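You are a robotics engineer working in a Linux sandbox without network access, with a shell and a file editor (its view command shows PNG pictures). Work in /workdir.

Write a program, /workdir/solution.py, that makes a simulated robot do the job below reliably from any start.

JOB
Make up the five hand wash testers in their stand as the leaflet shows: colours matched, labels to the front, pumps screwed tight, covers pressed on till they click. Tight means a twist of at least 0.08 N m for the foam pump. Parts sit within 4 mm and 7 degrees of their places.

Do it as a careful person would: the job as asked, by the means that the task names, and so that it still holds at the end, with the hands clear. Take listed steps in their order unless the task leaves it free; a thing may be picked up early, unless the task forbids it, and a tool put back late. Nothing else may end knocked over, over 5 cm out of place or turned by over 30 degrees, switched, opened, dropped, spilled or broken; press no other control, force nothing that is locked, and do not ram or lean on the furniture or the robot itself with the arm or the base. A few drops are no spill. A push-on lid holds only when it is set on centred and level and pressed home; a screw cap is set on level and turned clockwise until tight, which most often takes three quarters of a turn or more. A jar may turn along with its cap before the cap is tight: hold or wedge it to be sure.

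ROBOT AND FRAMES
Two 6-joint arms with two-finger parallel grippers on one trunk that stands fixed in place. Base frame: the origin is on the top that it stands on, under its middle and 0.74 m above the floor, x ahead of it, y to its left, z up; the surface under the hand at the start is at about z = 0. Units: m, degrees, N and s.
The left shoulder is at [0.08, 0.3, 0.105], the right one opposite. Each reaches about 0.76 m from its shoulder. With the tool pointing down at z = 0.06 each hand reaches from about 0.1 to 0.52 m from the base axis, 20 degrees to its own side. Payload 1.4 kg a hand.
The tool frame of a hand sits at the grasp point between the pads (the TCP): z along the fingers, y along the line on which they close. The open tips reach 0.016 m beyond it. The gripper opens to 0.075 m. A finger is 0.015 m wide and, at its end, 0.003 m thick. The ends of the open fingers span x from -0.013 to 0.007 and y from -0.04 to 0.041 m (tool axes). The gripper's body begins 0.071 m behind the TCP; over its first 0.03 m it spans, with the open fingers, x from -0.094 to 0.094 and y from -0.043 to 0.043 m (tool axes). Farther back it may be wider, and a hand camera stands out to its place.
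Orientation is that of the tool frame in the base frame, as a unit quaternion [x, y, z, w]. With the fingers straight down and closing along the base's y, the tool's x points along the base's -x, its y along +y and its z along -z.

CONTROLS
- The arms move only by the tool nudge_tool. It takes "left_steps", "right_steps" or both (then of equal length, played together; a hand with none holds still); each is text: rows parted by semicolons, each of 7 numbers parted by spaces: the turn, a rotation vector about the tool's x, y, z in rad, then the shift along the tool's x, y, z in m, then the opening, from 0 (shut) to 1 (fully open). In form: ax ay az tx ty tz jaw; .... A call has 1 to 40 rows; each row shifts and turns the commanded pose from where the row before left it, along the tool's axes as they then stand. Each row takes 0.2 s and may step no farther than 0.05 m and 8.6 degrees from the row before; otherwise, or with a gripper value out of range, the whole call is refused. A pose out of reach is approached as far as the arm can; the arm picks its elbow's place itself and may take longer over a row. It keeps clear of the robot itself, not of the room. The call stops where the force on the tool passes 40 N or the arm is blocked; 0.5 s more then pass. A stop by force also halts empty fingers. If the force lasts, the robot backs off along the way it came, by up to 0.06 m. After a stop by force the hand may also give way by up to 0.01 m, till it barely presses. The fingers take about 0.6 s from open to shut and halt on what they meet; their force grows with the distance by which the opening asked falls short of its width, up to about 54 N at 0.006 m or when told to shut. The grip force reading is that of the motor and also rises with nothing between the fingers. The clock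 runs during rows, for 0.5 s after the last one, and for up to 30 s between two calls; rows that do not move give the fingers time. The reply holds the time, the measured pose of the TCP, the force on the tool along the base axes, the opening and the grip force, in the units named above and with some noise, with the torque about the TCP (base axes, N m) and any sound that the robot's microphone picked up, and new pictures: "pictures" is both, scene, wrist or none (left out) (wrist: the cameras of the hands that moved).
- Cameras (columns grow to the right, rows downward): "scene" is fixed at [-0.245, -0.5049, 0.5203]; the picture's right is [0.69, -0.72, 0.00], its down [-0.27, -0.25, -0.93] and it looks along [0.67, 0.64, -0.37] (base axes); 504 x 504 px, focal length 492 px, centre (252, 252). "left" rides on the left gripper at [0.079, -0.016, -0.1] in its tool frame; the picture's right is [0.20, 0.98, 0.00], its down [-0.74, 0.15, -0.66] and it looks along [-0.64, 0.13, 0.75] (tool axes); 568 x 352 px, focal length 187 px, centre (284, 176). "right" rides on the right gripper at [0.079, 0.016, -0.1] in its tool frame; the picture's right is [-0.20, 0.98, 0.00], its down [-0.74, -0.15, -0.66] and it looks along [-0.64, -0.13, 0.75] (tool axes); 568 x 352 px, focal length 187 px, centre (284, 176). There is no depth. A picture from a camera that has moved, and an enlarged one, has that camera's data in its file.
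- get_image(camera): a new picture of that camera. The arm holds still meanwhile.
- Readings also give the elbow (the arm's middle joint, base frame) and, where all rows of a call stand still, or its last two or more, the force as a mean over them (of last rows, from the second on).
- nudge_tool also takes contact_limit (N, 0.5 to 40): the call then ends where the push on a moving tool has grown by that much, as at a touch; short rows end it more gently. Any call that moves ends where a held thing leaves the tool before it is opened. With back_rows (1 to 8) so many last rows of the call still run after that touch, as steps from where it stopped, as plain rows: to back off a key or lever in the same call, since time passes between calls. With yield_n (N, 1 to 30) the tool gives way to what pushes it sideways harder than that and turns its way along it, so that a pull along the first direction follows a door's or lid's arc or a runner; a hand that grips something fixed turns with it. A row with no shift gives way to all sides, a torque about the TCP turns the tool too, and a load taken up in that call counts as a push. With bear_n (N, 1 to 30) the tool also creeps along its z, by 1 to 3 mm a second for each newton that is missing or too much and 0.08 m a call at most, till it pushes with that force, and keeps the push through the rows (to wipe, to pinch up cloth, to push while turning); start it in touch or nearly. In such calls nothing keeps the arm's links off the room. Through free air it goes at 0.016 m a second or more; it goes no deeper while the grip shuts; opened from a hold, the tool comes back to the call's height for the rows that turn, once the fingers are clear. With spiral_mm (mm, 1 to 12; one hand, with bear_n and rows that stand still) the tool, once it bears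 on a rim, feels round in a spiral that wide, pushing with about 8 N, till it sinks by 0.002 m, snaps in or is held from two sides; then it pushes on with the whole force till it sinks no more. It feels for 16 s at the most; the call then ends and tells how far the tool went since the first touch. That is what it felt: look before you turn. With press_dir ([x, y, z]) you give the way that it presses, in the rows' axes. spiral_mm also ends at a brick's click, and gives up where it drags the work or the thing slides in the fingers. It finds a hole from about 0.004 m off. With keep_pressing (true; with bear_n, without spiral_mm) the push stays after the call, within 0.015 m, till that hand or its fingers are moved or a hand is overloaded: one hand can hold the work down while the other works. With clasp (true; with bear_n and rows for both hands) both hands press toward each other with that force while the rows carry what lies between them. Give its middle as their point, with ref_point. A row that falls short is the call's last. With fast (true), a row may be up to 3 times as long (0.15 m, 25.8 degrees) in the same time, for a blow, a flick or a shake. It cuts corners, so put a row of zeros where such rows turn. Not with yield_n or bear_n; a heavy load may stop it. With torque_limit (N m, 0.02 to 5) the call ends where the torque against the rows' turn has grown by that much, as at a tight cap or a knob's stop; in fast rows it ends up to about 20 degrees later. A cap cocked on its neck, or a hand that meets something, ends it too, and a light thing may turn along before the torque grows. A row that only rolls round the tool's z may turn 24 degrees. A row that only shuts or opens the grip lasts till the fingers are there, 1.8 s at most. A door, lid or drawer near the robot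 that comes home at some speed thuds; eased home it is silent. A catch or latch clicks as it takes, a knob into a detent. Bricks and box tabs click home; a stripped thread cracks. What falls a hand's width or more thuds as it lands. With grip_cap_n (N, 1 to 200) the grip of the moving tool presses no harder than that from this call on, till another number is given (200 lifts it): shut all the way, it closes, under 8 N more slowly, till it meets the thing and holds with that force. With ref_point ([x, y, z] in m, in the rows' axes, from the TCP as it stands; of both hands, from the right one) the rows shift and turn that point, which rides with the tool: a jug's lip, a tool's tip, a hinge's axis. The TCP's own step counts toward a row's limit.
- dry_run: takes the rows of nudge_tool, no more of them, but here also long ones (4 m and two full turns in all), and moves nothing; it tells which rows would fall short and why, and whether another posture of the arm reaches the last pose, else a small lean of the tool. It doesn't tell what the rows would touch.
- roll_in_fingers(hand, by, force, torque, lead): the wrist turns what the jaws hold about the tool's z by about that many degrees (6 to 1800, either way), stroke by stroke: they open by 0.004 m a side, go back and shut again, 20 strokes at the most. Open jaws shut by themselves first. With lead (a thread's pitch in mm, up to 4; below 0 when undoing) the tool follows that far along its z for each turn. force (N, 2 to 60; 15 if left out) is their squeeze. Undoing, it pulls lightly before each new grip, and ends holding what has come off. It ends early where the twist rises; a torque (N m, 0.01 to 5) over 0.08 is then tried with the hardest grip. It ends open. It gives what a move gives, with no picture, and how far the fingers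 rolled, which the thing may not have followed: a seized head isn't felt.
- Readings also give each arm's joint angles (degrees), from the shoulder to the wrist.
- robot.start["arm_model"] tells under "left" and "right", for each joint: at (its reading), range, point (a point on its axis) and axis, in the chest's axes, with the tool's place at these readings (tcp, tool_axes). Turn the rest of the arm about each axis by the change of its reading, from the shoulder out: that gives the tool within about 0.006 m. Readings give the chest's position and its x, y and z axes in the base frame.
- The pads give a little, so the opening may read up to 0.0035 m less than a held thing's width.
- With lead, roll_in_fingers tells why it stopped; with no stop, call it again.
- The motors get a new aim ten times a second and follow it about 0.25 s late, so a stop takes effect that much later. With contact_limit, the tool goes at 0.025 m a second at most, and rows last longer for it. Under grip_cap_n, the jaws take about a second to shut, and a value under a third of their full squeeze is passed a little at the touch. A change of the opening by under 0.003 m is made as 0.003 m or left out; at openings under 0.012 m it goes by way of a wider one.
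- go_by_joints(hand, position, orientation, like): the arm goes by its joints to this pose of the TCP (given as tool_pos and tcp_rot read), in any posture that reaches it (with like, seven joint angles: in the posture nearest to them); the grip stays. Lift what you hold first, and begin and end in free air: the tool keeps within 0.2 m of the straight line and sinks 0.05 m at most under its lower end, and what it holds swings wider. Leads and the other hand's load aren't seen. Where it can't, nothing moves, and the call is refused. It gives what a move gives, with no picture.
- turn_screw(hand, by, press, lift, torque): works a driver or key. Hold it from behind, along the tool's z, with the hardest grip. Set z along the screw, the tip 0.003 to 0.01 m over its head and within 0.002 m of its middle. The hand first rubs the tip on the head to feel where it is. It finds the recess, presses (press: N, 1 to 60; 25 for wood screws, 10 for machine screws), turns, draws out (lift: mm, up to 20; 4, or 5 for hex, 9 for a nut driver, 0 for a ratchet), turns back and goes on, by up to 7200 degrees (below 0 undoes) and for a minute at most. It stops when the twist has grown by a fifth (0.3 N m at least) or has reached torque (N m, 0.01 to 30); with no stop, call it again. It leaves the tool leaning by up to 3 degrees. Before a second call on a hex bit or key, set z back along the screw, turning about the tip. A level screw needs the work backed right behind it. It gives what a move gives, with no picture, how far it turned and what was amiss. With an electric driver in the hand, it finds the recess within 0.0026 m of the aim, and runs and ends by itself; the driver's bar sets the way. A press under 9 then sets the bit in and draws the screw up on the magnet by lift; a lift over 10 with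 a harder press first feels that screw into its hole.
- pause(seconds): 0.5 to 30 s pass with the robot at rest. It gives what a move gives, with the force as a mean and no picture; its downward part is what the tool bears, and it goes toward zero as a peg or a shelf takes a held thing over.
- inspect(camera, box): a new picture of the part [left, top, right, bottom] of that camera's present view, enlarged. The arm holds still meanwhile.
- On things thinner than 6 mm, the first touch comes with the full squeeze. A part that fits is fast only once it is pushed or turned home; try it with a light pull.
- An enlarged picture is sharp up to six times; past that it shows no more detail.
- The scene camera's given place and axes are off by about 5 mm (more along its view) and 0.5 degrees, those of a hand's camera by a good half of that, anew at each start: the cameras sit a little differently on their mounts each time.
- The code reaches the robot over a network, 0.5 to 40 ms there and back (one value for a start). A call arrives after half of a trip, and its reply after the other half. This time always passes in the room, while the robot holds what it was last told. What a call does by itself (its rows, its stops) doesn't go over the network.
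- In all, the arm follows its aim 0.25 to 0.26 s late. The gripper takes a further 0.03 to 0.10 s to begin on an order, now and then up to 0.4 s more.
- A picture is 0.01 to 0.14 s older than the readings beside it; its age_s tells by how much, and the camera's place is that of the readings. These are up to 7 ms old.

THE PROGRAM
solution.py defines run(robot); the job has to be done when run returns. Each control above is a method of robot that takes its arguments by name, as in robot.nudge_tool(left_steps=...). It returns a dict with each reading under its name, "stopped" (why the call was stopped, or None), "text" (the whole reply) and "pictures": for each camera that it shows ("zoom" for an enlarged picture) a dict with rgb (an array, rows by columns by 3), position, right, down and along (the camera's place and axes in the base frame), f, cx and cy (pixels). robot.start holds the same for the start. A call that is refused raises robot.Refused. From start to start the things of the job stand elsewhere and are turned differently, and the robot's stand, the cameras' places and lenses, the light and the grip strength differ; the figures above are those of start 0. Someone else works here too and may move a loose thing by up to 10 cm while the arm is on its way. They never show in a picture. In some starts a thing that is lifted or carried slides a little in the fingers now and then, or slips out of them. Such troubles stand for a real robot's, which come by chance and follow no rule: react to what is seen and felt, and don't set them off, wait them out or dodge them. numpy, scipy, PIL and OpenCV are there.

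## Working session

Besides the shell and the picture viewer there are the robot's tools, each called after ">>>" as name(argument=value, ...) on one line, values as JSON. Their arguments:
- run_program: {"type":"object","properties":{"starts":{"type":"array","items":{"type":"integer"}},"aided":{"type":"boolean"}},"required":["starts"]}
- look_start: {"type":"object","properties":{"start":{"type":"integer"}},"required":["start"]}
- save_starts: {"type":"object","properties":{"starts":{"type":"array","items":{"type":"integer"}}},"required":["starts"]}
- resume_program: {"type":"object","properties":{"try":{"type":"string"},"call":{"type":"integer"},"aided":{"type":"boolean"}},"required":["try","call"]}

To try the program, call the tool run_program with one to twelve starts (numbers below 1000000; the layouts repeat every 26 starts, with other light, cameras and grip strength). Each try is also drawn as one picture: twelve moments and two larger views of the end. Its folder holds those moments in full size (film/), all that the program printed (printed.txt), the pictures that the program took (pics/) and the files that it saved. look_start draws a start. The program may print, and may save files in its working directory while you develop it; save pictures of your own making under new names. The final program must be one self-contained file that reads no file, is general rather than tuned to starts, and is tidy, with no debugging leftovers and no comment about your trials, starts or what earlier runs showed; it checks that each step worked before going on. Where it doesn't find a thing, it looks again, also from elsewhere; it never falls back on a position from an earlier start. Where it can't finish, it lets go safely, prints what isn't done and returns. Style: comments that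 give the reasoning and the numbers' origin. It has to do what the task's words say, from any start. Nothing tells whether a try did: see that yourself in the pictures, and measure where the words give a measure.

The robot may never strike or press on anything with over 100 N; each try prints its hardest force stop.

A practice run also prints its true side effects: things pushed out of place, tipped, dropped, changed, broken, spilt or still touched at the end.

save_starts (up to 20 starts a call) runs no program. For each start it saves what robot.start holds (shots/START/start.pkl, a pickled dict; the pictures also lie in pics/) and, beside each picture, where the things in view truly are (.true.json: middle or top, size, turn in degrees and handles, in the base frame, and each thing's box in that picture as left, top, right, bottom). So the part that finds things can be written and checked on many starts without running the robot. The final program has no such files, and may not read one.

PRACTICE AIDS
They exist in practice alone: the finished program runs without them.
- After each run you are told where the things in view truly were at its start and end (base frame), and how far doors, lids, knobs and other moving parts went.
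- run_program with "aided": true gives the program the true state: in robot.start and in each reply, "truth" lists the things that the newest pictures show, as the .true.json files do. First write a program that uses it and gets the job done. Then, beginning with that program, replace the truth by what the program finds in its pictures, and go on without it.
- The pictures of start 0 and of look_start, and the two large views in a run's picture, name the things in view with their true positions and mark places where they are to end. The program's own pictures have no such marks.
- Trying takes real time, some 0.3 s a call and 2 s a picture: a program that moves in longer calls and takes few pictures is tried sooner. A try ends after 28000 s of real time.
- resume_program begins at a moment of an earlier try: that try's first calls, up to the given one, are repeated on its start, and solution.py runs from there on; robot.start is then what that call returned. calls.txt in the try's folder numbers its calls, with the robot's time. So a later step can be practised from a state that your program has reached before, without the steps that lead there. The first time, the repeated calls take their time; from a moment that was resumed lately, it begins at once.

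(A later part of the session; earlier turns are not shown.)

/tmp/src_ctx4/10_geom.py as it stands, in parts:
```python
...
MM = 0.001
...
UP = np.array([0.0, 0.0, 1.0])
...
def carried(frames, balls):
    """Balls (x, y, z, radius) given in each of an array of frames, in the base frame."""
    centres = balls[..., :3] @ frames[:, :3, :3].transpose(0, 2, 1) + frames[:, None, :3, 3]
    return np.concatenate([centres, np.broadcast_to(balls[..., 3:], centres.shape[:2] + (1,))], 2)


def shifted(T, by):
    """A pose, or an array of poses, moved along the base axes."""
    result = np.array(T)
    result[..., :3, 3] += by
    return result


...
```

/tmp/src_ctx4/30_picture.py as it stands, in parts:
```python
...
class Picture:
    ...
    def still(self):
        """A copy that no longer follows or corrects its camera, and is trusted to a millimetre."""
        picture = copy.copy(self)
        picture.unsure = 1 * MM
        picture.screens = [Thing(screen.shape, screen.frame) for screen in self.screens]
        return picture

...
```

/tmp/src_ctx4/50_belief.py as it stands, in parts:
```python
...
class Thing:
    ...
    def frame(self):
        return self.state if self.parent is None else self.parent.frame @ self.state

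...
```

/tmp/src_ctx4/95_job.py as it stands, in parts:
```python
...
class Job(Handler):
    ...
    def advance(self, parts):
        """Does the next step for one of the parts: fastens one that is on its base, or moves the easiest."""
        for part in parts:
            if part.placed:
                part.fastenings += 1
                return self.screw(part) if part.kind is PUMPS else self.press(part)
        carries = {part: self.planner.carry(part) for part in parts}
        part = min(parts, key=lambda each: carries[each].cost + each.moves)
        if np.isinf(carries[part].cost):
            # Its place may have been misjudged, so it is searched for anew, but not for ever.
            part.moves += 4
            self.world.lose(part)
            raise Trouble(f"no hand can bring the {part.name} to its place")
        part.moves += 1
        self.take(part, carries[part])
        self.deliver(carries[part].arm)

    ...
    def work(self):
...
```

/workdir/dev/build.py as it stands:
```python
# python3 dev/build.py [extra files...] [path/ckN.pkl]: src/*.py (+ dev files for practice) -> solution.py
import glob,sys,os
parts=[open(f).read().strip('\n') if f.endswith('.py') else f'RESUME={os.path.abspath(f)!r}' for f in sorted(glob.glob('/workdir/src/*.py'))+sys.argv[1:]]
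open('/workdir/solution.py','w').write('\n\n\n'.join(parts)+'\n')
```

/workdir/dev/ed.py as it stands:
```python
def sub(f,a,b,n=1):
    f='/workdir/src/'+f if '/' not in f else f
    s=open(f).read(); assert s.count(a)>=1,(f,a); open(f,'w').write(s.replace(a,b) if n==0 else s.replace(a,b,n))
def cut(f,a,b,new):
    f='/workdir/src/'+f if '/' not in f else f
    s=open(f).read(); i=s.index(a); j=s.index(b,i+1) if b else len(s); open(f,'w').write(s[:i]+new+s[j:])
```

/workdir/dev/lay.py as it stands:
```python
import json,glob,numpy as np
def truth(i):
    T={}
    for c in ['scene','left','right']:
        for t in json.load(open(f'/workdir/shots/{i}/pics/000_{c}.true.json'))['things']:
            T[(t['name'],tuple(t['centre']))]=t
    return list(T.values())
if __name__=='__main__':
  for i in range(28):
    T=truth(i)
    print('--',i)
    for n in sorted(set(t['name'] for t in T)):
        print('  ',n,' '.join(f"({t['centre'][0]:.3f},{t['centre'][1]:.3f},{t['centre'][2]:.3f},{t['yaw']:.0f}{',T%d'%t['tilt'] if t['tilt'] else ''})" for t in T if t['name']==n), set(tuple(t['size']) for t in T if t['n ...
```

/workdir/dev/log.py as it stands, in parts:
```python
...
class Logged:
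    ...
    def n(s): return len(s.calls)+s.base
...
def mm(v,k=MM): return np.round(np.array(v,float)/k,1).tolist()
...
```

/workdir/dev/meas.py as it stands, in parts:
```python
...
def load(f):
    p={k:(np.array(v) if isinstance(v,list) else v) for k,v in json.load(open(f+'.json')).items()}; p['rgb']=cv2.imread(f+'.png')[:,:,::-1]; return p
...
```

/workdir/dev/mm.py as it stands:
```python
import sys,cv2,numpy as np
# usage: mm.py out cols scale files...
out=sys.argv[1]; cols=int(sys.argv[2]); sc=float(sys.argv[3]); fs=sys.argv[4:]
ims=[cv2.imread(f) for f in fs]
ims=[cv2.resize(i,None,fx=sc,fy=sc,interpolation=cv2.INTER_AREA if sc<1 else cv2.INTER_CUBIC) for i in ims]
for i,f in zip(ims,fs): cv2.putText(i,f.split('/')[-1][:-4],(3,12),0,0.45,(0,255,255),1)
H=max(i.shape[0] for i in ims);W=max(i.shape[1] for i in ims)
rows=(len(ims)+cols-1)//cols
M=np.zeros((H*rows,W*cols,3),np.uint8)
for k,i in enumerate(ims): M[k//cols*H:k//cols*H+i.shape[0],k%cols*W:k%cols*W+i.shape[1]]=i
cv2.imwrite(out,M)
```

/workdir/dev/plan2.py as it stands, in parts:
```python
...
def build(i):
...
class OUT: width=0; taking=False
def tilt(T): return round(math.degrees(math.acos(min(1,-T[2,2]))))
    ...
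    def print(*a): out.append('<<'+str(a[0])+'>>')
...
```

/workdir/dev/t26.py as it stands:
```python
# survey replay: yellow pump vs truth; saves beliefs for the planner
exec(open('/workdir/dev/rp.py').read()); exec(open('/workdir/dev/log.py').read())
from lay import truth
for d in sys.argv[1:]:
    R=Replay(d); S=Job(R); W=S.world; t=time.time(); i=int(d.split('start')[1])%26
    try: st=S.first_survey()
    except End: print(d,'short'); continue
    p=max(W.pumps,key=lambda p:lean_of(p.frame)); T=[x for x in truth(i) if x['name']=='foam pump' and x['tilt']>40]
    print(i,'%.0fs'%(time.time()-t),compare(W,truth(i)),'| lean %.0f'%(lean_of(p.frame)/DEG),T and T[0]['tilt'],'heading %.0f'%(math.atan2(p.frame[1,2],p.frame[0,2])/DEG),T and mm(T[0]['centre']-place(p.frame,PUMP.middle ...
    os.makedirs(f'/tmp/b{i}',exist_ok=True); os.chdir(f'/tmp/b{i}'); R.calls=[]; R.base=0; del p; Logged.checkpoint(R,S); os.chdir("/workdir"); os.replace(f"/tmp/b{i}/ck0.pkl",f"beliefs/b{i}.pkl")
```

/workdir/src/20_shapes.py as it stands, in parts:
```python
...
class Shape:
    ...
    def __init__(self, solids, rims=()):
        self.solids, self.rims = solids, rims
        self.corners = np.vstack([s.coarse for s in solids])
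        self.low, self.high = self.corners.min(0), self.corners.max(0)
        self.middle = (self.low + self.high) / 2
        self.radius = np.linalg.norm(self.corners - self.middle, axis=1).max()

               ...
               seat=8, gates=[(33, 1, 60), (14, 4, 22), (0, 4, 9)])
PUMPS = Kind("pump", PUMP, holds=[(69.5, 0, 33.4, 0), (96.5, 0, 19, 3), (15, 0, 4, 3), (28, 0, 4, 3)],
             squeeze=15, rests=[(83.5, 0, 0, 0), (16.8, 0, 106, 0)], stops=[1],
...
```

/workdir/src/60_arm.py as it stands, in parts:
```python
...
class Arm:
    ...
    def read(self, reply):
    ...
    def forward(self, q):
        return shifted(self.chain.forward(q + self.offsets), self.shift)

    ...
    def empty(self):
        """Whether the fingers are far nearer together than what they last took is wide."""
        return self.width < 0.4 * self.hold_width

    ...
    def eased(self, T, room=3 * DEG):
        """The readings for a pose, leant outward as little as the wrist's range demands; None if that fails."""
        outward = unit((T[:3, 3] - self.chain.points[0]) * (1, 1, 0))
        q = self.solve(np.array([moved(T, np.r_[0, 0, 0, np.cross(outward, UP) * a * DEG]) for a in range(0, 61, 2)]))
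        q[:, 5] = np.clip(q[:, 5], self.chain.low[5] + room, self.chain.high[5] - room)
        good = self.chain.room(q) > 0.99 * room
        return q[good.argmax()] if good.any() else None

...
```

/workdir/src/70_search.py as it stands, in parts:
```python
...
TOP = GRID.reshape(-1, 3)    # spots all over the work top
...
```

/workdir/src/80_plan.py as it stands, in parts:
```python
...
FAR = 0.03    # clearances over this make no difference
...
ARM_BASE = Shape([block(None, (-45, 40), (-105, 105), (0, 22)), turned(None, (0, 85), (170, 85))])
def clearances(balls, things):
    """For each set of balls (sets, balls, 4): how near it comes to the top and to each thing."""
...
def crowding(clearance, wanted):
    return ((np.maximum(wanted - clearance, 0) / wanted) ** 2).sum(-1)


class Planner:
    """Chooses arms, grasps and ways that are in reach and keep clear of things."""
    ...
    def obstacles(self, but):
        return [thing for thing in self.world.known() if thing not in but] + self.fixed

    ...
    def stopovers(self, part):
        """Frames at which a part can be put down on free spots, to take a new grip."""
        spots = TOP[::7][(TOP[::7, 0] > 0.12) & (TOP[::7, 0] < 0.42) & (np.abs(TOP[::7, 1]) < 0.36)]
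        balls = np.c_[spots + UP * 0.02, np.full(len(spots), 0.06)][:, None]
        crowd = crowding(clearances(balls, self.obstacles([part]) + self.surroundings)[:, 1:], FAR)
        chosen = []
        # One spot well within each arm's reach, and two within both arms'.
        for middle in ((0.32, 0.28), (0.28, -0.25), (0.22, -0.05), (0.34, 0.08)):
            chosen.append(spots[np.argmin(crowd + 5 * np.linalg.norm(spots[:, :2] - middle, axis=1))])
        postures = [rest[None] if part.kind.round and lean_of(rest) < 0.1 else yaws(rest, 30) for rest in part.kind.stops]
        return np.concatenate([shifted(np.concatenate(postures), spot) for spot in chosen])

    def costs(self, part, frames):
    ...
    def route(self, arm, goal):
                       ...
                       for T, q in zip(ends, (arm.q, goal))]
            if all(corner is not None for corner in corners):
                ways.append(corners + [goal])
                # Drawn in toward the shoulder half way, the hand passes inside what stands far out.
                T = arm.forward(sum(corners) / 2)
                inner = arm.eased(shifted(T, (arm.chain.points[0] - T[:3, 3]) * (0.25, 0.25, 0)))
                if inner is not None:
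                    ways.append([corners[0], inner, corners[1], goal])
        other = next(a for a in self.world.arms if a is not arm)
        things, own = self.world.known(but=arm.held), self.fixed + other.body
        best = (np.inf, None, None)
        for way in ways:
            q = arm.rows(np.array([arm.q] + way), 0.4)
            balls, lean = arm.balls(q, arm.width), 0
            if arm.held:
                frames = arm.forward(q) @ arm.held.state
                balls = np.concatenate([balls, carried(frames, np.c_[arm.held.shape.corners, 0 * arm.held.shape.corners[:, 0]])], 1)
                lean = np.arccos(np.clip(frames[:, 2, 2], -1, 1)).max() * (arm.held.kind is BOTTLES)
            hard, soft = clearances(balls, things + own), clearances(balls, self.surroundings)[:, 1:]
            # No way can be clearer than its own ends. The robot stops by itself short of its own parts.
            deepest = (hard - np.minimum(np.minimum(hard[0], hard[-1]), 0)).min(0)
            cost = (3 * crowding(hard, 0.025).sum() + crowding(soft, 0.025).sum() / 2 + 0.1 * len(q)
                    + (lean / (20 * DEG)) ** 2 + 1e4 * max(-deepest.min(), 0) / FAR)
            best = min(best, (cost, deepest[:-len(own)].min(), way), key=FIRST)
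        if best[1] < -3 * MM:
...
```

```bash
cd /workdir && python3 - <<'E'
import sys; sys.path.insert(0,'dev')
from ed import *
sub('95_job.py','''        part = min(parts, key=lambda each: carries[each].cost + each.moves)
''','''        # A lying part goes first: it takes a steeply tilted hand, which needs the next places empty.
        part = min(parts, key=lambda each: carries[each].cost + each.moves + 40 * each.upright)
''')
E
(python3 dev/plan2.py 1 2 4 5 6 8 9 0 3 7 10 12 16 > /tmp/a.txt 2>&1 & python3 dev/plan2.py 11 13 14 15 19 20 24 17 18 21 22 23 25 > /tmp/b.txt 2>&1; wait; cat /tmp/a.txt /tmp/b.txt | cut -c1-620 | sed -E 's/ [bpc][lr][01]\.[0-9]\b//g; s/<<All five.*//; s/ s1[0-2]//g; s/soft\[30 30 30 30\]//g')
```

```text
1 64s bl4.2[w46 z52 t10 roll-0.00 hard30 soft[30 24 30 30]] ->[194.0, -44.0] pr13.1[w4 z28 t29 roll0.25 hard10 soft[30  6  4 30]] ->[272.0, -248.0] pr4.5[w33 z70 t36 roll0.00 hard7 ] home t70 pr3.3[w33 z70 t21 roll-0.00 hard2 ] pr3.1[w33 z70 t31 roll0.01 hard2 ] s9 pl3.4[w33 z70 t38 roll0.04 hard3 ] home t40 s9 pl4.0[w33 z70 t40 roll0.02 hard2 ] home t40 
2 40s bl2.0 bl11.6[w32 z52 t20 roll0.00 hard30 soft[-14  -3  30  30]] pr13.3[w4 z28 t21 roll-0.25 hard8 soft[30 30  0 30]] ->[206.0, -182.0] pr4.7[w33 z70 t36 roll0.00 hard8 soft[30 30  6 30]] home t70 pr2.2 pr2.3 s9 pl3.5[w33 z70 t30 roll-0.00 hard4 ] 
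4 68s br4.1[w46 z52 t10 roll0.00 hard30 ] ->[128.0, 106.0] bl4.3[w32 z52 t10 roll0.01 hard30 soft[30 26 30 30]] ->[128.0, 106.0] pr15.0[w33 z70 t11 roll-0.00 hard2 soft[30 -8  4 30]] ->[218.0, -194.0] pr5.0[w33 z70 t36 roll0.00 hard8 soft[30 30  7 30]] home t70 s8 pr2.5[w33 z70 t21 roll0.00 hard3 ] pr2.6[w33 z70 t20 roll0.01 hard2 ] pl3.1[w33 z70 t29 roll0.01 hard2 ] s9 pl4.0[w33 z70 t29 roll-0.01 hard2 ] s8 cl2.6[w31 z20 t40 roll-0.00 hard10 soft[ 1 13 30 30]] home t4
5 62s bl2.3 pr14.4[w4 z28 t7 roll0.00 hard21 soft[30  2 -3 30]] ->[176.0, -110.0] pr5.0[w33 z70 t36 roll0.00 hard8 soft[30 30 18 30]] home t70 s9 pl2.3 pl2.4 s9 pr2.5 s9 pr6.6[w19 z96 t61 roll-0.01 hard12 ] home t60 s7 
6 40s bl2.2 bl4.2[w32 z52 t10 roll0.01 hard30 soft[30 15 30 30]] ->[332.0, 238.0] bl4.6[w32 z52 t20 roll0.00 hard30 soft[30 17 30 30]] ->[128.0, -104.0] br11.8[w32 z52 t30 roll0.00 hard20 soft[ 30 -19  28  30]] ->[128.0, -104.0] pr14.0[w4 z28 t20 roll-0.25 hard13 soft[30 28 -6 30]] ->[206.0, -224.0] pr4.6[w33 z70 t36 roll0.00 hard8 ] home t70 <<the right arm has no clear way>> pr2.6[w33 z70 t20 roll-0.01 hard3 ] s9 pr2.9[w33 z70 t20 roll-0.00 hard2 ] s8 pl3.2[w33 z70 t30 roll0.01 hard2 ] s8 pl3.5[w33 z70 t29 roll0.02 hard3
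8 46s bl4.4[w32 z52 t10 roll0.00 hard30 soft[-10  23  30  30]] pr10.3[w19 z96 t53 roll0.26 hard2 soft[30 30 12 30]] home t40 pr3.4[w33 z70 t21 roll-0.00 hard2 ] s9 pr3.1[w33 z70 t30 roll0.01 hard2 ] s9 pl4.0[w33 z70 t39 roll0.01 hard2 ] home t40 pl4.6[w33 z70 t39 roll0.01 hard2 ] home t40 
9 38s bl4.9[w32 z52 t30 roll-0.00 hard26 soft[14 13 30 30]] ->[350.0, 178.0] bl6.4[w46 z52 t20 roll0.00 hard4 soft[17 30 30 30]] ->[248.0, -98.0] bl10.2[w32 z52 t20 roll0.00 hard30 soft[  1 -22  30  30]] pr17.0[w19 z96 t42 roll-0.00 hard1 soft[ 30  30 -24  30]] home t60 pr2.1 s9 pr2.5[w33 z70 t20 roll-0.00 hard2 ] s8 pr2.8[w33 z70 t9 roll-0.01 hard2 ] pr3.2[w33 z70 t31 roll-0.01 hard2 ] s9 
0 47s bl6.9[w32 z52 t40 roll0.00 hard30 soft[30 -1 30 30]] ->[218.0, -110.0] pr2.3 s9 pl2.6[w33 z70 t20 roll0.00 hard3 ] s9 pr2.8[w33 z70 t30 roll0.00 hard3 ] pl3.1[w33 z70 t20 roll0.00 hard3 ] pl4.5[w33 z70 t40 roll0.00 hard2 ] home t40 
3 27s bl4.3[w32 z52 t0 roll0.00 hard30 soft[ 8 23 30 30]] ->[368.0, 328.0] bl10.4[w32 z52 t50 roll0.00 hard30 soft[  8 -11  30  30]] ->[230.0, -206.0] pr2.2 s7 pr2.2 s9 pr2.2 pr3.0[w33 z70 t30 roll0.00 hard3 ] pr3.6[w33 z70 t40 roll0.00 hard3 ] home t40 s9 
7 15s bl4.1[w32 z52 t10 roll0.00 hard30 soft[30 18 30 30]] ->[122.0, 112.0] pr2.5 s9 pl2.6[w33 z70 t20 roll0.00 hard3 ] s9 pr3.6[w33 z70 t40 roll0.00 hard3 ] home t40 pl3.9[w19 z96 t30 roll0.00 hard29 ] <<Not done: orange bottle, orange cover, orange pump>>
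10 44s bl6.1[w32 z52 t40 roll0.00 hard19 soft[ 5 30 30 30]] ->[278.0, -212.0] pr2.6[w33 z70 t20 roll0.00 hard3 ] pr2.7[w33 z70 t20 roll0.00 hard3 ] s9 pl3.1[w33 z70 t30 roll0.00 hard3 ] s9 pr3.8[w33 z70 t40 roll0.00 hard3 ] home t40 s9 pl4.3[w33 z70 t40 roll0.00 hard3 ] home t40 s9 
12 33s bl18.4[w32 z52 t40 roll0.00 hard30 soft[  3 -30  30  30]] ->[302.0, 352.0] pr2.5[w33 z70 t20 roll0.00 hard3 ] pr2.7[w33 z70 t20 roll0.00 hard3 ] s9 pr3.0[w33 z70 t30 roll0.00 hard3 ] s9 pr3.7[w33 z70 t40 roll0.00 hard3 ] home t40 s9 pl4.0[w33 z70 t40 roll0.00 hard2 ] home t40 
16 48s bl4.2[w46 z52 t10 roll0.00 hard30 ] ->[122.0, 112.0] bl5.4[w46 z52 t20 roll0.00 hard30 soft[10  1 30 30]] ->[326.0, -92.0] pr2.4 pr2.4 s9 pr3.0[w33 z70 t30 roll0.00 hard3 ] s9 pr3.1[w33 z70 t30 roll0.00 hard3 ] pl4.6[w19 z96 t40 roll0.00 hard29 ] home t40 
11 39s bl8.1[w46 z52 t20 roll0.00 hard30 soft[ 25 -11  30  30]] ->[188.0, -38.0] pr12.2[w4 z28 t16 roll0.25 hard15 soft[30 15  3 30]] ->[224.0, -242.0] pr4.5[w33 z70 t36 roll0.00 hard8 ] home t70 pr2.7[w33 z70 t20 roll-0.00 hard2 ] s9 pl2.9[w33 z70 t28 roll-0.00 hard3 ] pr3.1[w33 z70 t30 roll0.00 hard2 ] s9 pl3.8[w33 z70 t30 roll-0.00 hard2 ] 
13 50s bl2.9[w46 z52 t20 roll0.00 hard30 soft[-7 30 30 30]] bl4.2[w46 z52 t10 roll0.00 hard21 soft[30 25 30 30]] ->[260.0, 352.0] bl4.4[w46 z52 t10 roll0.00 hard30 soft[30 13 30 30]] ->[260.0, 352.0] bl4.9[w32 z52 t30 roll-0.00 hard30 soft[30  9 30 30]] ->[260.0, 352.0] pl12.4[w4 z15 t16 roll-0.25 hard19 soft[30 24 30 30]] ->[182.0, -32.0] pr5.2[w33 z70 t36 roll0.00 hard6 ] home t70 s9 pr2.6[w33 z70 t20 roll0.00 hard3 ] pr2.5[w33 z70 t10 roll-0.01 hard3 ] pr3.4[w33 z70 t31 roll0.00 hard2 ] s9 pl3.4[w33 z70 t40 roll
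14 35s bl2.9[w32 z52 t30 roll0.00 hard26 soft[22 30 30 30]] bl6.4[w46 z52 t40 roll0.00 hard30 soft[ 2 14 30 30]] ->[212.0, -230.0] pr28.1[w4 z15 t14 roll0.25 hard10 soft[30 30 12 30]] ->[212.0, -230.0] pr20.8[w33 z70 t36 roll0.00 hard7 soft[ 30  30 -36  30]] home t70 pr2.3 s8 pl2.4 s8 pr2.6[w33 z70 t20 roll-0.00 hard3 ] s8 pl3.2[w33 z70 t29 roll-0.00 hard3 ] s8 
15 19s pr10.1[w19 z96 t29 roll-0.26 hard1 soft[30 30 28 30]] home t70 pr2.4 s9 pl2.5 pl2.6[w33 z70 t19 roll0.01 hard3 ] pl3.7[w33 z70 t20 roll0.01 hard3 ] 
19 80s bl4.4[w32 z52 t20 roll0.00 hard30 ] ->[170.0, 64.0] bl5.4[w46 z52 t30 roll0.00 hard30 soft[28  4 30 30]] ->[164.0, -56.0] bl5.4[w46 z52 t30 roll-0.00 hard30 soft[ 4 30 30 30]] ->[164.0, -56.0] pr12.7[w4 z15 t19 roll0.25 hard15 soft[30 10  1 30]] ->[260.0, -236.0] pr4.5[w33 z70 t36 roll0.00 hard8 ] home t70 s8 pr2.7[w33 z70 t21 roll-0.00 hard2 ] pr2.9[w33 z70 t21 roll0.02 hard2 ] s9 pr3.6[w33 z70 t31 roll-0.01 hard2 ] pl4.9[w33 z70 t40 roll-0.00 hard1 ] home t40 cl0
20 36s bl5.2[w46 z52 t30 roll-0.01 hard26 soft[13 30 30 30]] ->[176.0, 100.0] pr11.7[w4 z15 t8 roll0.00 hard10 soft[30 14 10 30]] ->[278.0, -254.0] pr4.5[w33 z70 t36 roll0.00 hard7 ] home t70 s9 pr2.8[w33 z70 t20 roll0.01 hard3 ] s9 pr2.9[w33 z70 t31 roll-0.00 hard3 ] pr3.6[w33 z70 t41 roll0.01 hard3 ] home t40 s9 pl3.9[w33 z70 t38 roll-0.01 hard2 ] home t40 s9 
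24 58s bl2.4 home t40 pr12.1[w4 z15 t23 roll0.25 hard14 soft[30 16  7 30]] ->[230.0, -248.0] pr4.5[w33 z70 t36 roll0.00 hard7 ] home t70 s9 pr2.5[w33 z70 t21 roll0.00 hard2 ] s9 pr2.7[w33 z70 t21 roll-0.00 hard2 ] pl3.2[w33 z70 t29 roll0.02 hard2 ] s9 pl4.0[w33 z70 t30 roll0.01 hard2 ] s8 
17 20s bl4.2[w32 z52 t10 roll0.00 hard30 soft[30  9 30 30]] ->[122.0, 112.0] pr2.2 s9 pr2.2 s9 pr2.3 s9 pr3.1[w33 z70 t30 roll0.00 hard3 ] s9 pl3.4[w33 z70 t30 roll0.00 hard2 ] s7 
18 45s bl5.0[w46 z52 t20 roll0.00 hard30 soft[14 30 30 30]] ->[380.0, 358.0] bl12.8[w46 z52 t50 roll0.00 hard30 soft[  6 -17  30  30]] ->[380.0, 358.0] pr2.2 s9 pl2.3 pr2.3 s9 pr3.8[w33 z70 t40 roll0.00 hard3 ] home t40 s9 pr6.6[w19 z96 t60 roll0.00 hard24 ] home t60 s7 <<Not done: blue cover, orange cover>>
21 39s bl4.3[w32 z52 t10 roll0.00 hard30 soft[-7 28 30 30]] bl9.7[w32 z52 t30 roll0.00 hard30 soft[ 15 -14  30  30]] ->[122.0, -98.0] pr2.5 s9 pr2.5 s9 pr2.5 s9 pr3.3[w33 z70 t30 roll0.00 hard2 ] s9 pl3.8[w33 z70 t30 roll0.00 hard2 ] s9 
22 23s bl3.4[w46 z52 t30 roll0.00 hard30 soft[ 1  4 30 30]] pr2.3 s9 pr2.4 pl2.5[w33 z70 t20 roll0.00 hard3 ] s8 pr2.9[w33 z70 t20 roll0.00 hard3 ] pr3.7[w33 z70 t40 roll0.00 hard3 ] home t40 s8 
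23 20s bl10.4[w32 z52 t20 roll0.00 hard30 soft[-13 -16  30  30]] pr2.1 pl2.2 s8 pr2.2 s7 pr3.0[w33 z70 t30 roll0.00 hard3 ] pr3.7[w33 z70 t40 roll0.00 hard3 ] home t40 s8 
25 20s bl3.8[w46 z52 t10 roll0.00 hard1 ] bl22.4[w32 z52 t40 roll0.00 hard30 soft[ 30 -37  30  30]] ->[164.0, -56.0] pl2.4 pr2.6[w33 z70 t20 roll0.00 hard3 ] s9 pr3.0[w33 z70 t30 roll0.00 hard3 ] s9 pr3.7[w33 z70 t40 roll0.00 hard3 ] home t40 s9 pl3.7[w33 z70 t30 roll0.00 hard3 ] 
```

```bash
cd /workdir && python3 - <<'E'
import pickle,glob,numpy as np
for d in ['025_start1','025_start2','025_start4','025_start15','024_start22','014_start25','014_start23','014_start13','014_start0','014_start6']:
    try: st,calls=pickle.load(open(f'runs/{d}/log.pkl','rb'))[:2]
    except Exception as e: print(d,e); continue
    seen={}
    for t in (st.get('truth') or [])+[t for n,k,r in calls if not isinstance(r,str) for t in r.get('truth') or []]: seen.setdefault(t['name'],t)
    print(d,*[(n[:12],np.round(np.array(t['centre'])*1e3).astype(int).tolist(),np.round(np.array(t['size'])*1e3).astype(int).tolist(),t['yaw'],t.get('tilt')) for n,t in seen.items() if n not in('foam pump','pump cover','tester bottle','tester stand') and 'tile' not in n])
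E
python3 dev/mm.py dev/m.png 3 1 shots/25/pics/000_scene.png shots/12/pics/000_scene.png shots/9/pics/000_scene.png shots/25/pics/000_left.png shots/12/pics/000_left.png shots/9/pics/000_left.png
```

```text
025_start1 ('tester leafl', [658, 61, 133], [420, 193, 265], -89.0, 0) ('pump holder', [500, -105, 36], [80, 250, 72], 0.0, 0)
025_start2 ('pump holder', [400, -105, 36], [80, 250, 72], 0.0, 0) ('name card', [402, -370, 21], [120, 2, 30], -90.0, 0) ('tester leafl', [574, 66, 133], [420, 193, 265], -90.0, 0)
025_start4 ('pump holder', [452, -70, 36], [80, 250, 72], 0.0, 0) ('tester leafl', [624, 70, 133], [420, 193, 265], -90.0, 0)
025_start15 ('tester leafl', [572, 168, 133], [420, 193, 265], -91.0, 0) ('pump holder', [405, -15, 36], [80, 250, 72], -1.0, 0)
024_start22
014_start25
014_start23
014_start13 ('pump holder', [452, -127, 36], [80, 250, 72], 12.0, 0)
014_start0
014_start6
```

View /workdir/dev/m.png

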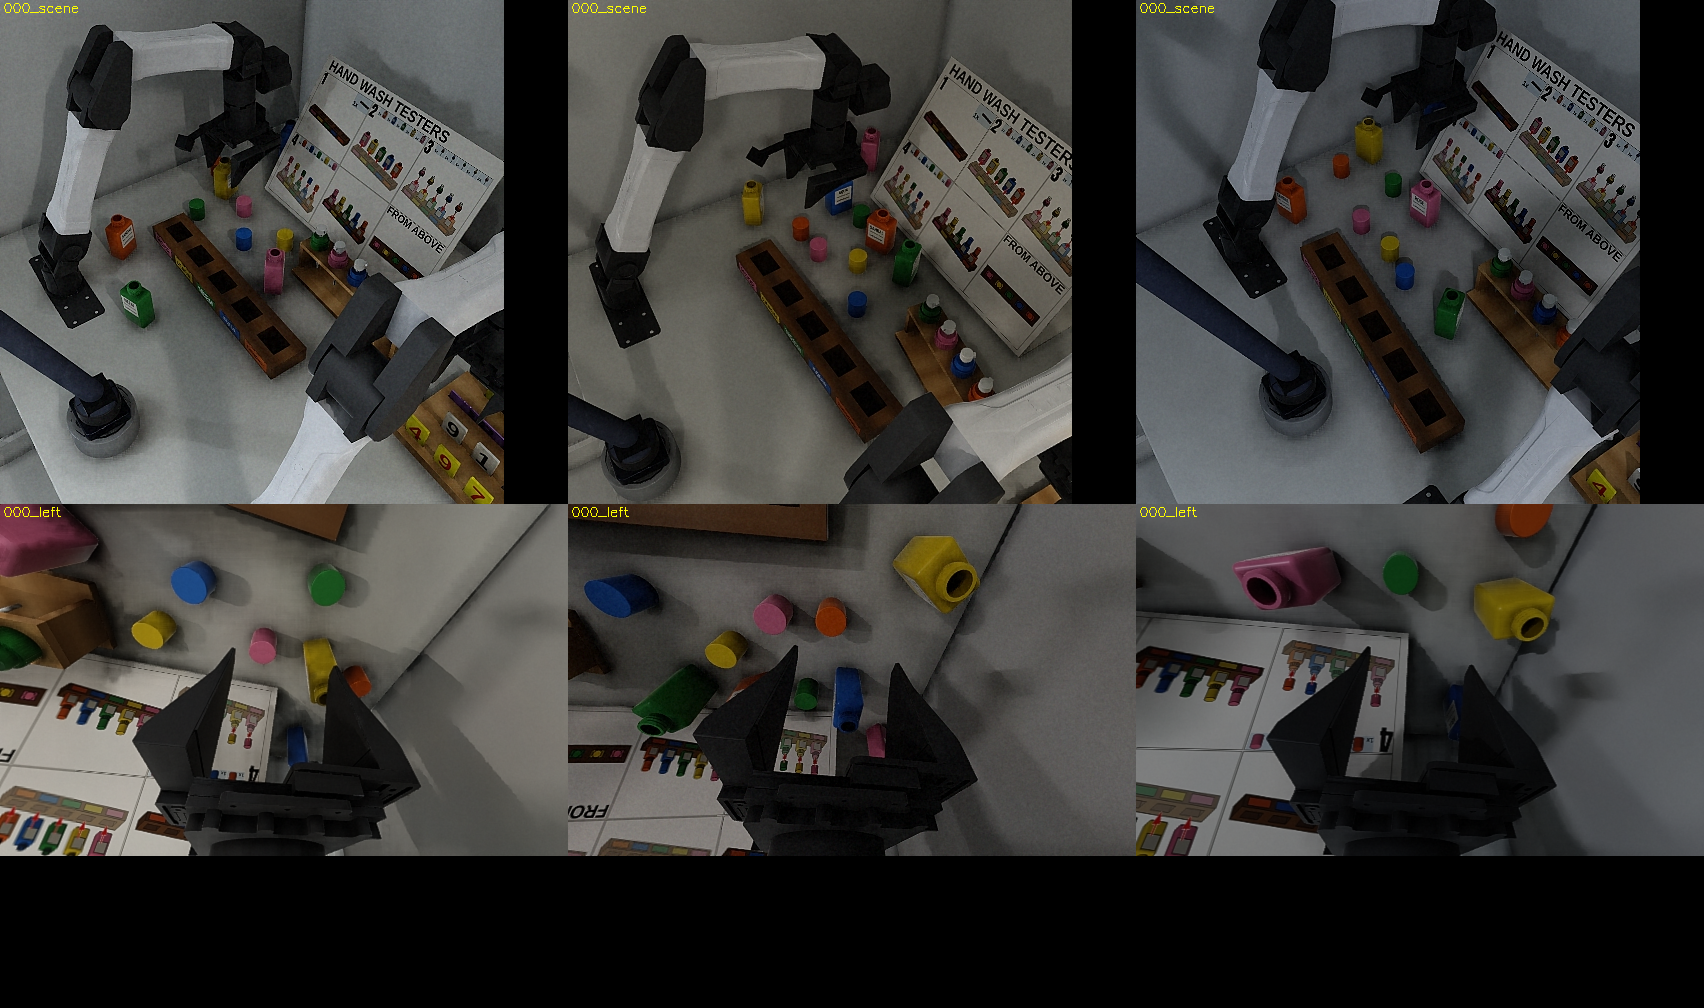

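```bash
cd /workdir && python3 - <<'E'
import sys; sys.path.insert(0,'dev')
from ed import *
cut('80_plan.py','        spots = TOP[::7]','        postures = [','''        spots = TOP[::7][(TOP[::7, 0] > 0.14) & (TOP[::7, 0] < 0.44) & (np.abs(TOP[::7, 1]) < 0.36)]
        balls = np.c_[spots + UP * 0.02, np.full(len(spots), part.shape.radius + 0.02)][:, None]
        crowd = crowding(clearances(balls, self.obstacles([part]) + self.surroundings)[:, 1:], FAR)
        crowd += np.linalg.norm(spots - (0.28, 0, 0), axis=1)
        chosen = []
        for _ in range(7):
            chosen.append(spots[crowd.argmin()])
            crowd[np.linalg.norm(spots - chosen[-1], axis=1) < 0.09] = np.inf
''')
sub('80_plan.py','''        return np.concatenate([shifted(np.concatenate(postures), spot) for spot in chosen])
''','''        frames = np.concatenate([shifted(np.concatenate(postures), spot) for spot in chosen])
        room = clearances(carried(frames, part.shape.outposts), self.obstacles([part]) + self.surroundings)[:, 1:].min(1)
        return frames[room > min(12 * MM, np.median(room) - 1 * MM)]
''')
sub('80_plan.py','carried(frames, np.c_[arm.held.shape.corners, 0 * arm.held.shape.corners[:, 0]])','carried(frames, arm.held.shape.outposts)')
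sub('20_shapes.py','''        self.middle = (self.low + self.high) / 2
''','''        self.outposts = np.pad(self.corners, ((0, 0), (0, 1)))    # the corners as balls without size
        self.middle = (self.low + self.high) / 2
''')
sub('20_shapes.py','(96.5, 0, 19, 3)','(96.5, 0, 19, 5)')
E
(python3 dev/plan2.py 6 14 9 4 > /tmp/a.txt 2>&1 & python3 dev/plan2.py 13 5 2 15 8 > /tmp/b.txt 2>&1; wait; cat /tmp/a.txt /tmp/b.txt | cut -c1-620 | sed -E 's/ [bpc][lr][0-3]\.[0-9]\b(\[[^]]*\]\])?//g; s/<<All five.*//; s/ s[0-9]+\b//g; s/soft\[30 30 30 30\]//g')
```

```text
6 58s bl4.2[w32 z52 t10 roll0.01 hard30 soft[30 15 30 30]] ->[338.0, 232.0] bl4.5[w32 z52 t20 roll0.00 hard30 soft[30 17 30 30]] ->[140.0, 52.0] br11.6[w32 z52 t30 roll0.00 hard20 soft[ 30 -19  28  30]] ->[140.0, 52.0] pr14.0[w4 z28 t20 roll-0.25 hard13 soft[30 28 -6 30]] ->[200.0, -218.0] pr4.5[w33 z70 t36 roll0.00 hard8 ] home t70 <<the right arm has no clear way>>[w33 z70 t29 roll0.02 hard3 sof
14 44s bl6.4[w46 z52 t40 roll0.00 hard30 soft[ 2 14 30 30]] ->[368.0, 202.0] pr16.8[w4 z15 t25 roll0.25 hard11 soft[30 30 11 30]] ->[368.0, 202.0] pl9.2[w33 z69 t6 roll-0.00 hard9 ] ->[386.0, 100.0] pl4.7[w33 z70 t36 roll0.00 hard7 soft[30  3 30 30]] home t70 
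9 48s bl4.9[w32 z52 t30 roll-0.00 hard26 soft[14 13 30 30]] ->[344.0, 100.0] bl6.4[w46 z52 t20 roll0.00 hard4 soft[17 30 30 30]] ->[248.0, -98.0] bl10.2[w32 z52 t20 roll0.00 hard30 soft[  1 -22  30  30]] pr19.0[w19 z96 t42 roll-0.00 hard1 soft[ 30  30 -24  30]] home t60 
4 96s br4.1[w32 z52 t0 roll-0.00 hard25 ] ->[140.0, 94.0] bl4.2[w32 z52 t10 roll0.01 hard30 soft[30 26 30 30]] ->[140.0, 94.0] pr16.3[w33 z70 t11 roll-0.00 hard2 soft[30 -8  4 30]] ->[230.0, -206.0] pr4.5[w33 z70 t36 roll0.00 hard7 ] home t70 pl4.0[w33 z70 t29 roll-0.01 hard2 ] home t40 
13 73s bl4.2[w46 z52 t10 roll0.00 hard21 soft[30 25 30 30]] ->[170.0, -20.0] bl4.4[w46 z52 t10 roll0.00 hard30 soft[30 13 30 30]] ->[170.0, -20.0] bl4.9[w32 z52 t30 roll-0.00 hard30 soft[30  9 30 30]] ->[170.0, -20.0] pl11.7[w4 z15 t16 roll-0.25 hard19 soft[30 24 30 30]] ->[176.0, -68.0] pr4.5[w33 z70 t36 roll0.00 hard7 ] home t70[w33 z70 t40 roll
5 70s pr12.7[w4 z28 t22 roll-0.25 hard7 soft[30 12  6 30]] ->[194.0, -212.0] pr4.5[w33 z70 t36 roll0.00 hard7 ] home t70 pr8.6[w19 z96 t61 roll-0.01 hard12 ] home t60 
2 46s bl10.6[w46 z52 t40 roll0.00 hard30 soft[ 13 -15  30  30]] ->[434.0, 346.0] pr13.1[w4 z28 t21 roll-0.25 hard8 soft[30 30  0 30]] ->[140.0, -116.0] pr4.5[w33 z70 t36 roll0.00 hard8 ] home t70 
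15 19s pr12.1[w19 z96 t29 roll-0.26 hard1 soft[30 30 28 30]] home t70 
8 66s bl4.4[w32 z52 t10 roll0.00 hard30 soft[-10  23  30  30]] pr12.3[w19 z96 t53 roll0.26 hard2 soft[30 30 12 30]] home t40 pl4.0[w33 z70 t39 roll0.01 hard2 ] home t40 pl4.6[w33 z70 t39 roll0.01 hard2 ] home t40 
```

```bash
cd /workdir
cat > dev/t28.py <<'E'
import sys; A=sys.argv[1:]; sys.argv=sys.argv[:1]
exec(open('/workdir/dev/plan2.py').read())
_r=Planner.route
def route(s,arm,goal):
    try: return _r(s,arm,goal)
    except Trouble:
        print(out[-3:]); print('q',np.degrees(arm.q),'goal',np.degrees(goal),mm(arm.frame[:3,3]),tilt(arm.frame),mm(arm.forward(goal)[:3,3]),arm.held and arm.held.name)
        for h in (.13,.17,.21,.25,.3):
            T=arm.frame; c=arm.eased(shifted(T,UP*max(h-T[2,3],0))); print(h,None if c is None else np.degrees(c))
        raise SystemExit
Planner.route=route
out=[]; S=build(int(A[0])); S.work()
E
python3 dev/t28.py 6
```

```text
['->[200.0, -218.0]', 'pr4.5[w33 z70 t36 roll0.00 hard8 soft[30 30 30 30]]', 'home t70']
q [ 65.51   4.33 136.47  65.64 119.78 -53.9 ] goal [ 67.18  -4.78 123.08  -4.23  89.97  -4.49] [197.3, -213.9, 41.0] 36 [219.3, 122.4, 184.9] yellow pump
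0.13 [ 67.81  -8.56 126.36  84.16 123.09 -49.63]
0.17 [ 75.2  -19.46 127.5   84.61 134.74 -36.7 ]
0.21 None
0.25 None
0.3 None
```

```bash
cd /workdir && python3 - <<'E'
import sys; sys.path.insert(0,'dev')
from ed import *
cut('80_plan.py','    def route(','        other = next(','''    def ways(self, arm, goal):
        """Lists of readings that lead to the goal readings: straight, or over two raised corners."""
        ends, corners = arm.forward(np.array([arm.q, goal])), [arm.q, goal]
        yield [goal]
        for height in (0.13, 0.17, 0.21, 0.25, 0.3):
            for k, T in enumerate(ends):
                raised = arm.eased(shifted(T, UP * (height - T[2, 3])))
                if height > T[2, 3] and raised is not None:
                    corners[k] = raised
            yield corners + [goal]
            # Half way, the hand may be drawn in to pass inside what stands far out, or go higher still.
            T = arm.forward(sum(corners) / 2)
            for step in ((arm.chain.points[0] - T[:3, 3]) * (0.25, 0.25, 0), UP * 0.06):
                between = arm.eased(shifted(T, step))
                if between is not None:
                    yield [corners[0], between, corners[1], goal]

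    def route(self, arm, goal):
        """The way that keeps hand and load clearest of everything."""
''')
sub('80_plan.py','        for way in ways:','        for way in self.ways(arm, goal):')
E
python3 dev/t28.py 6 | tail -8; python3 dev/build.py dev/log.py dev/full.py
```

```text
(no output)
```

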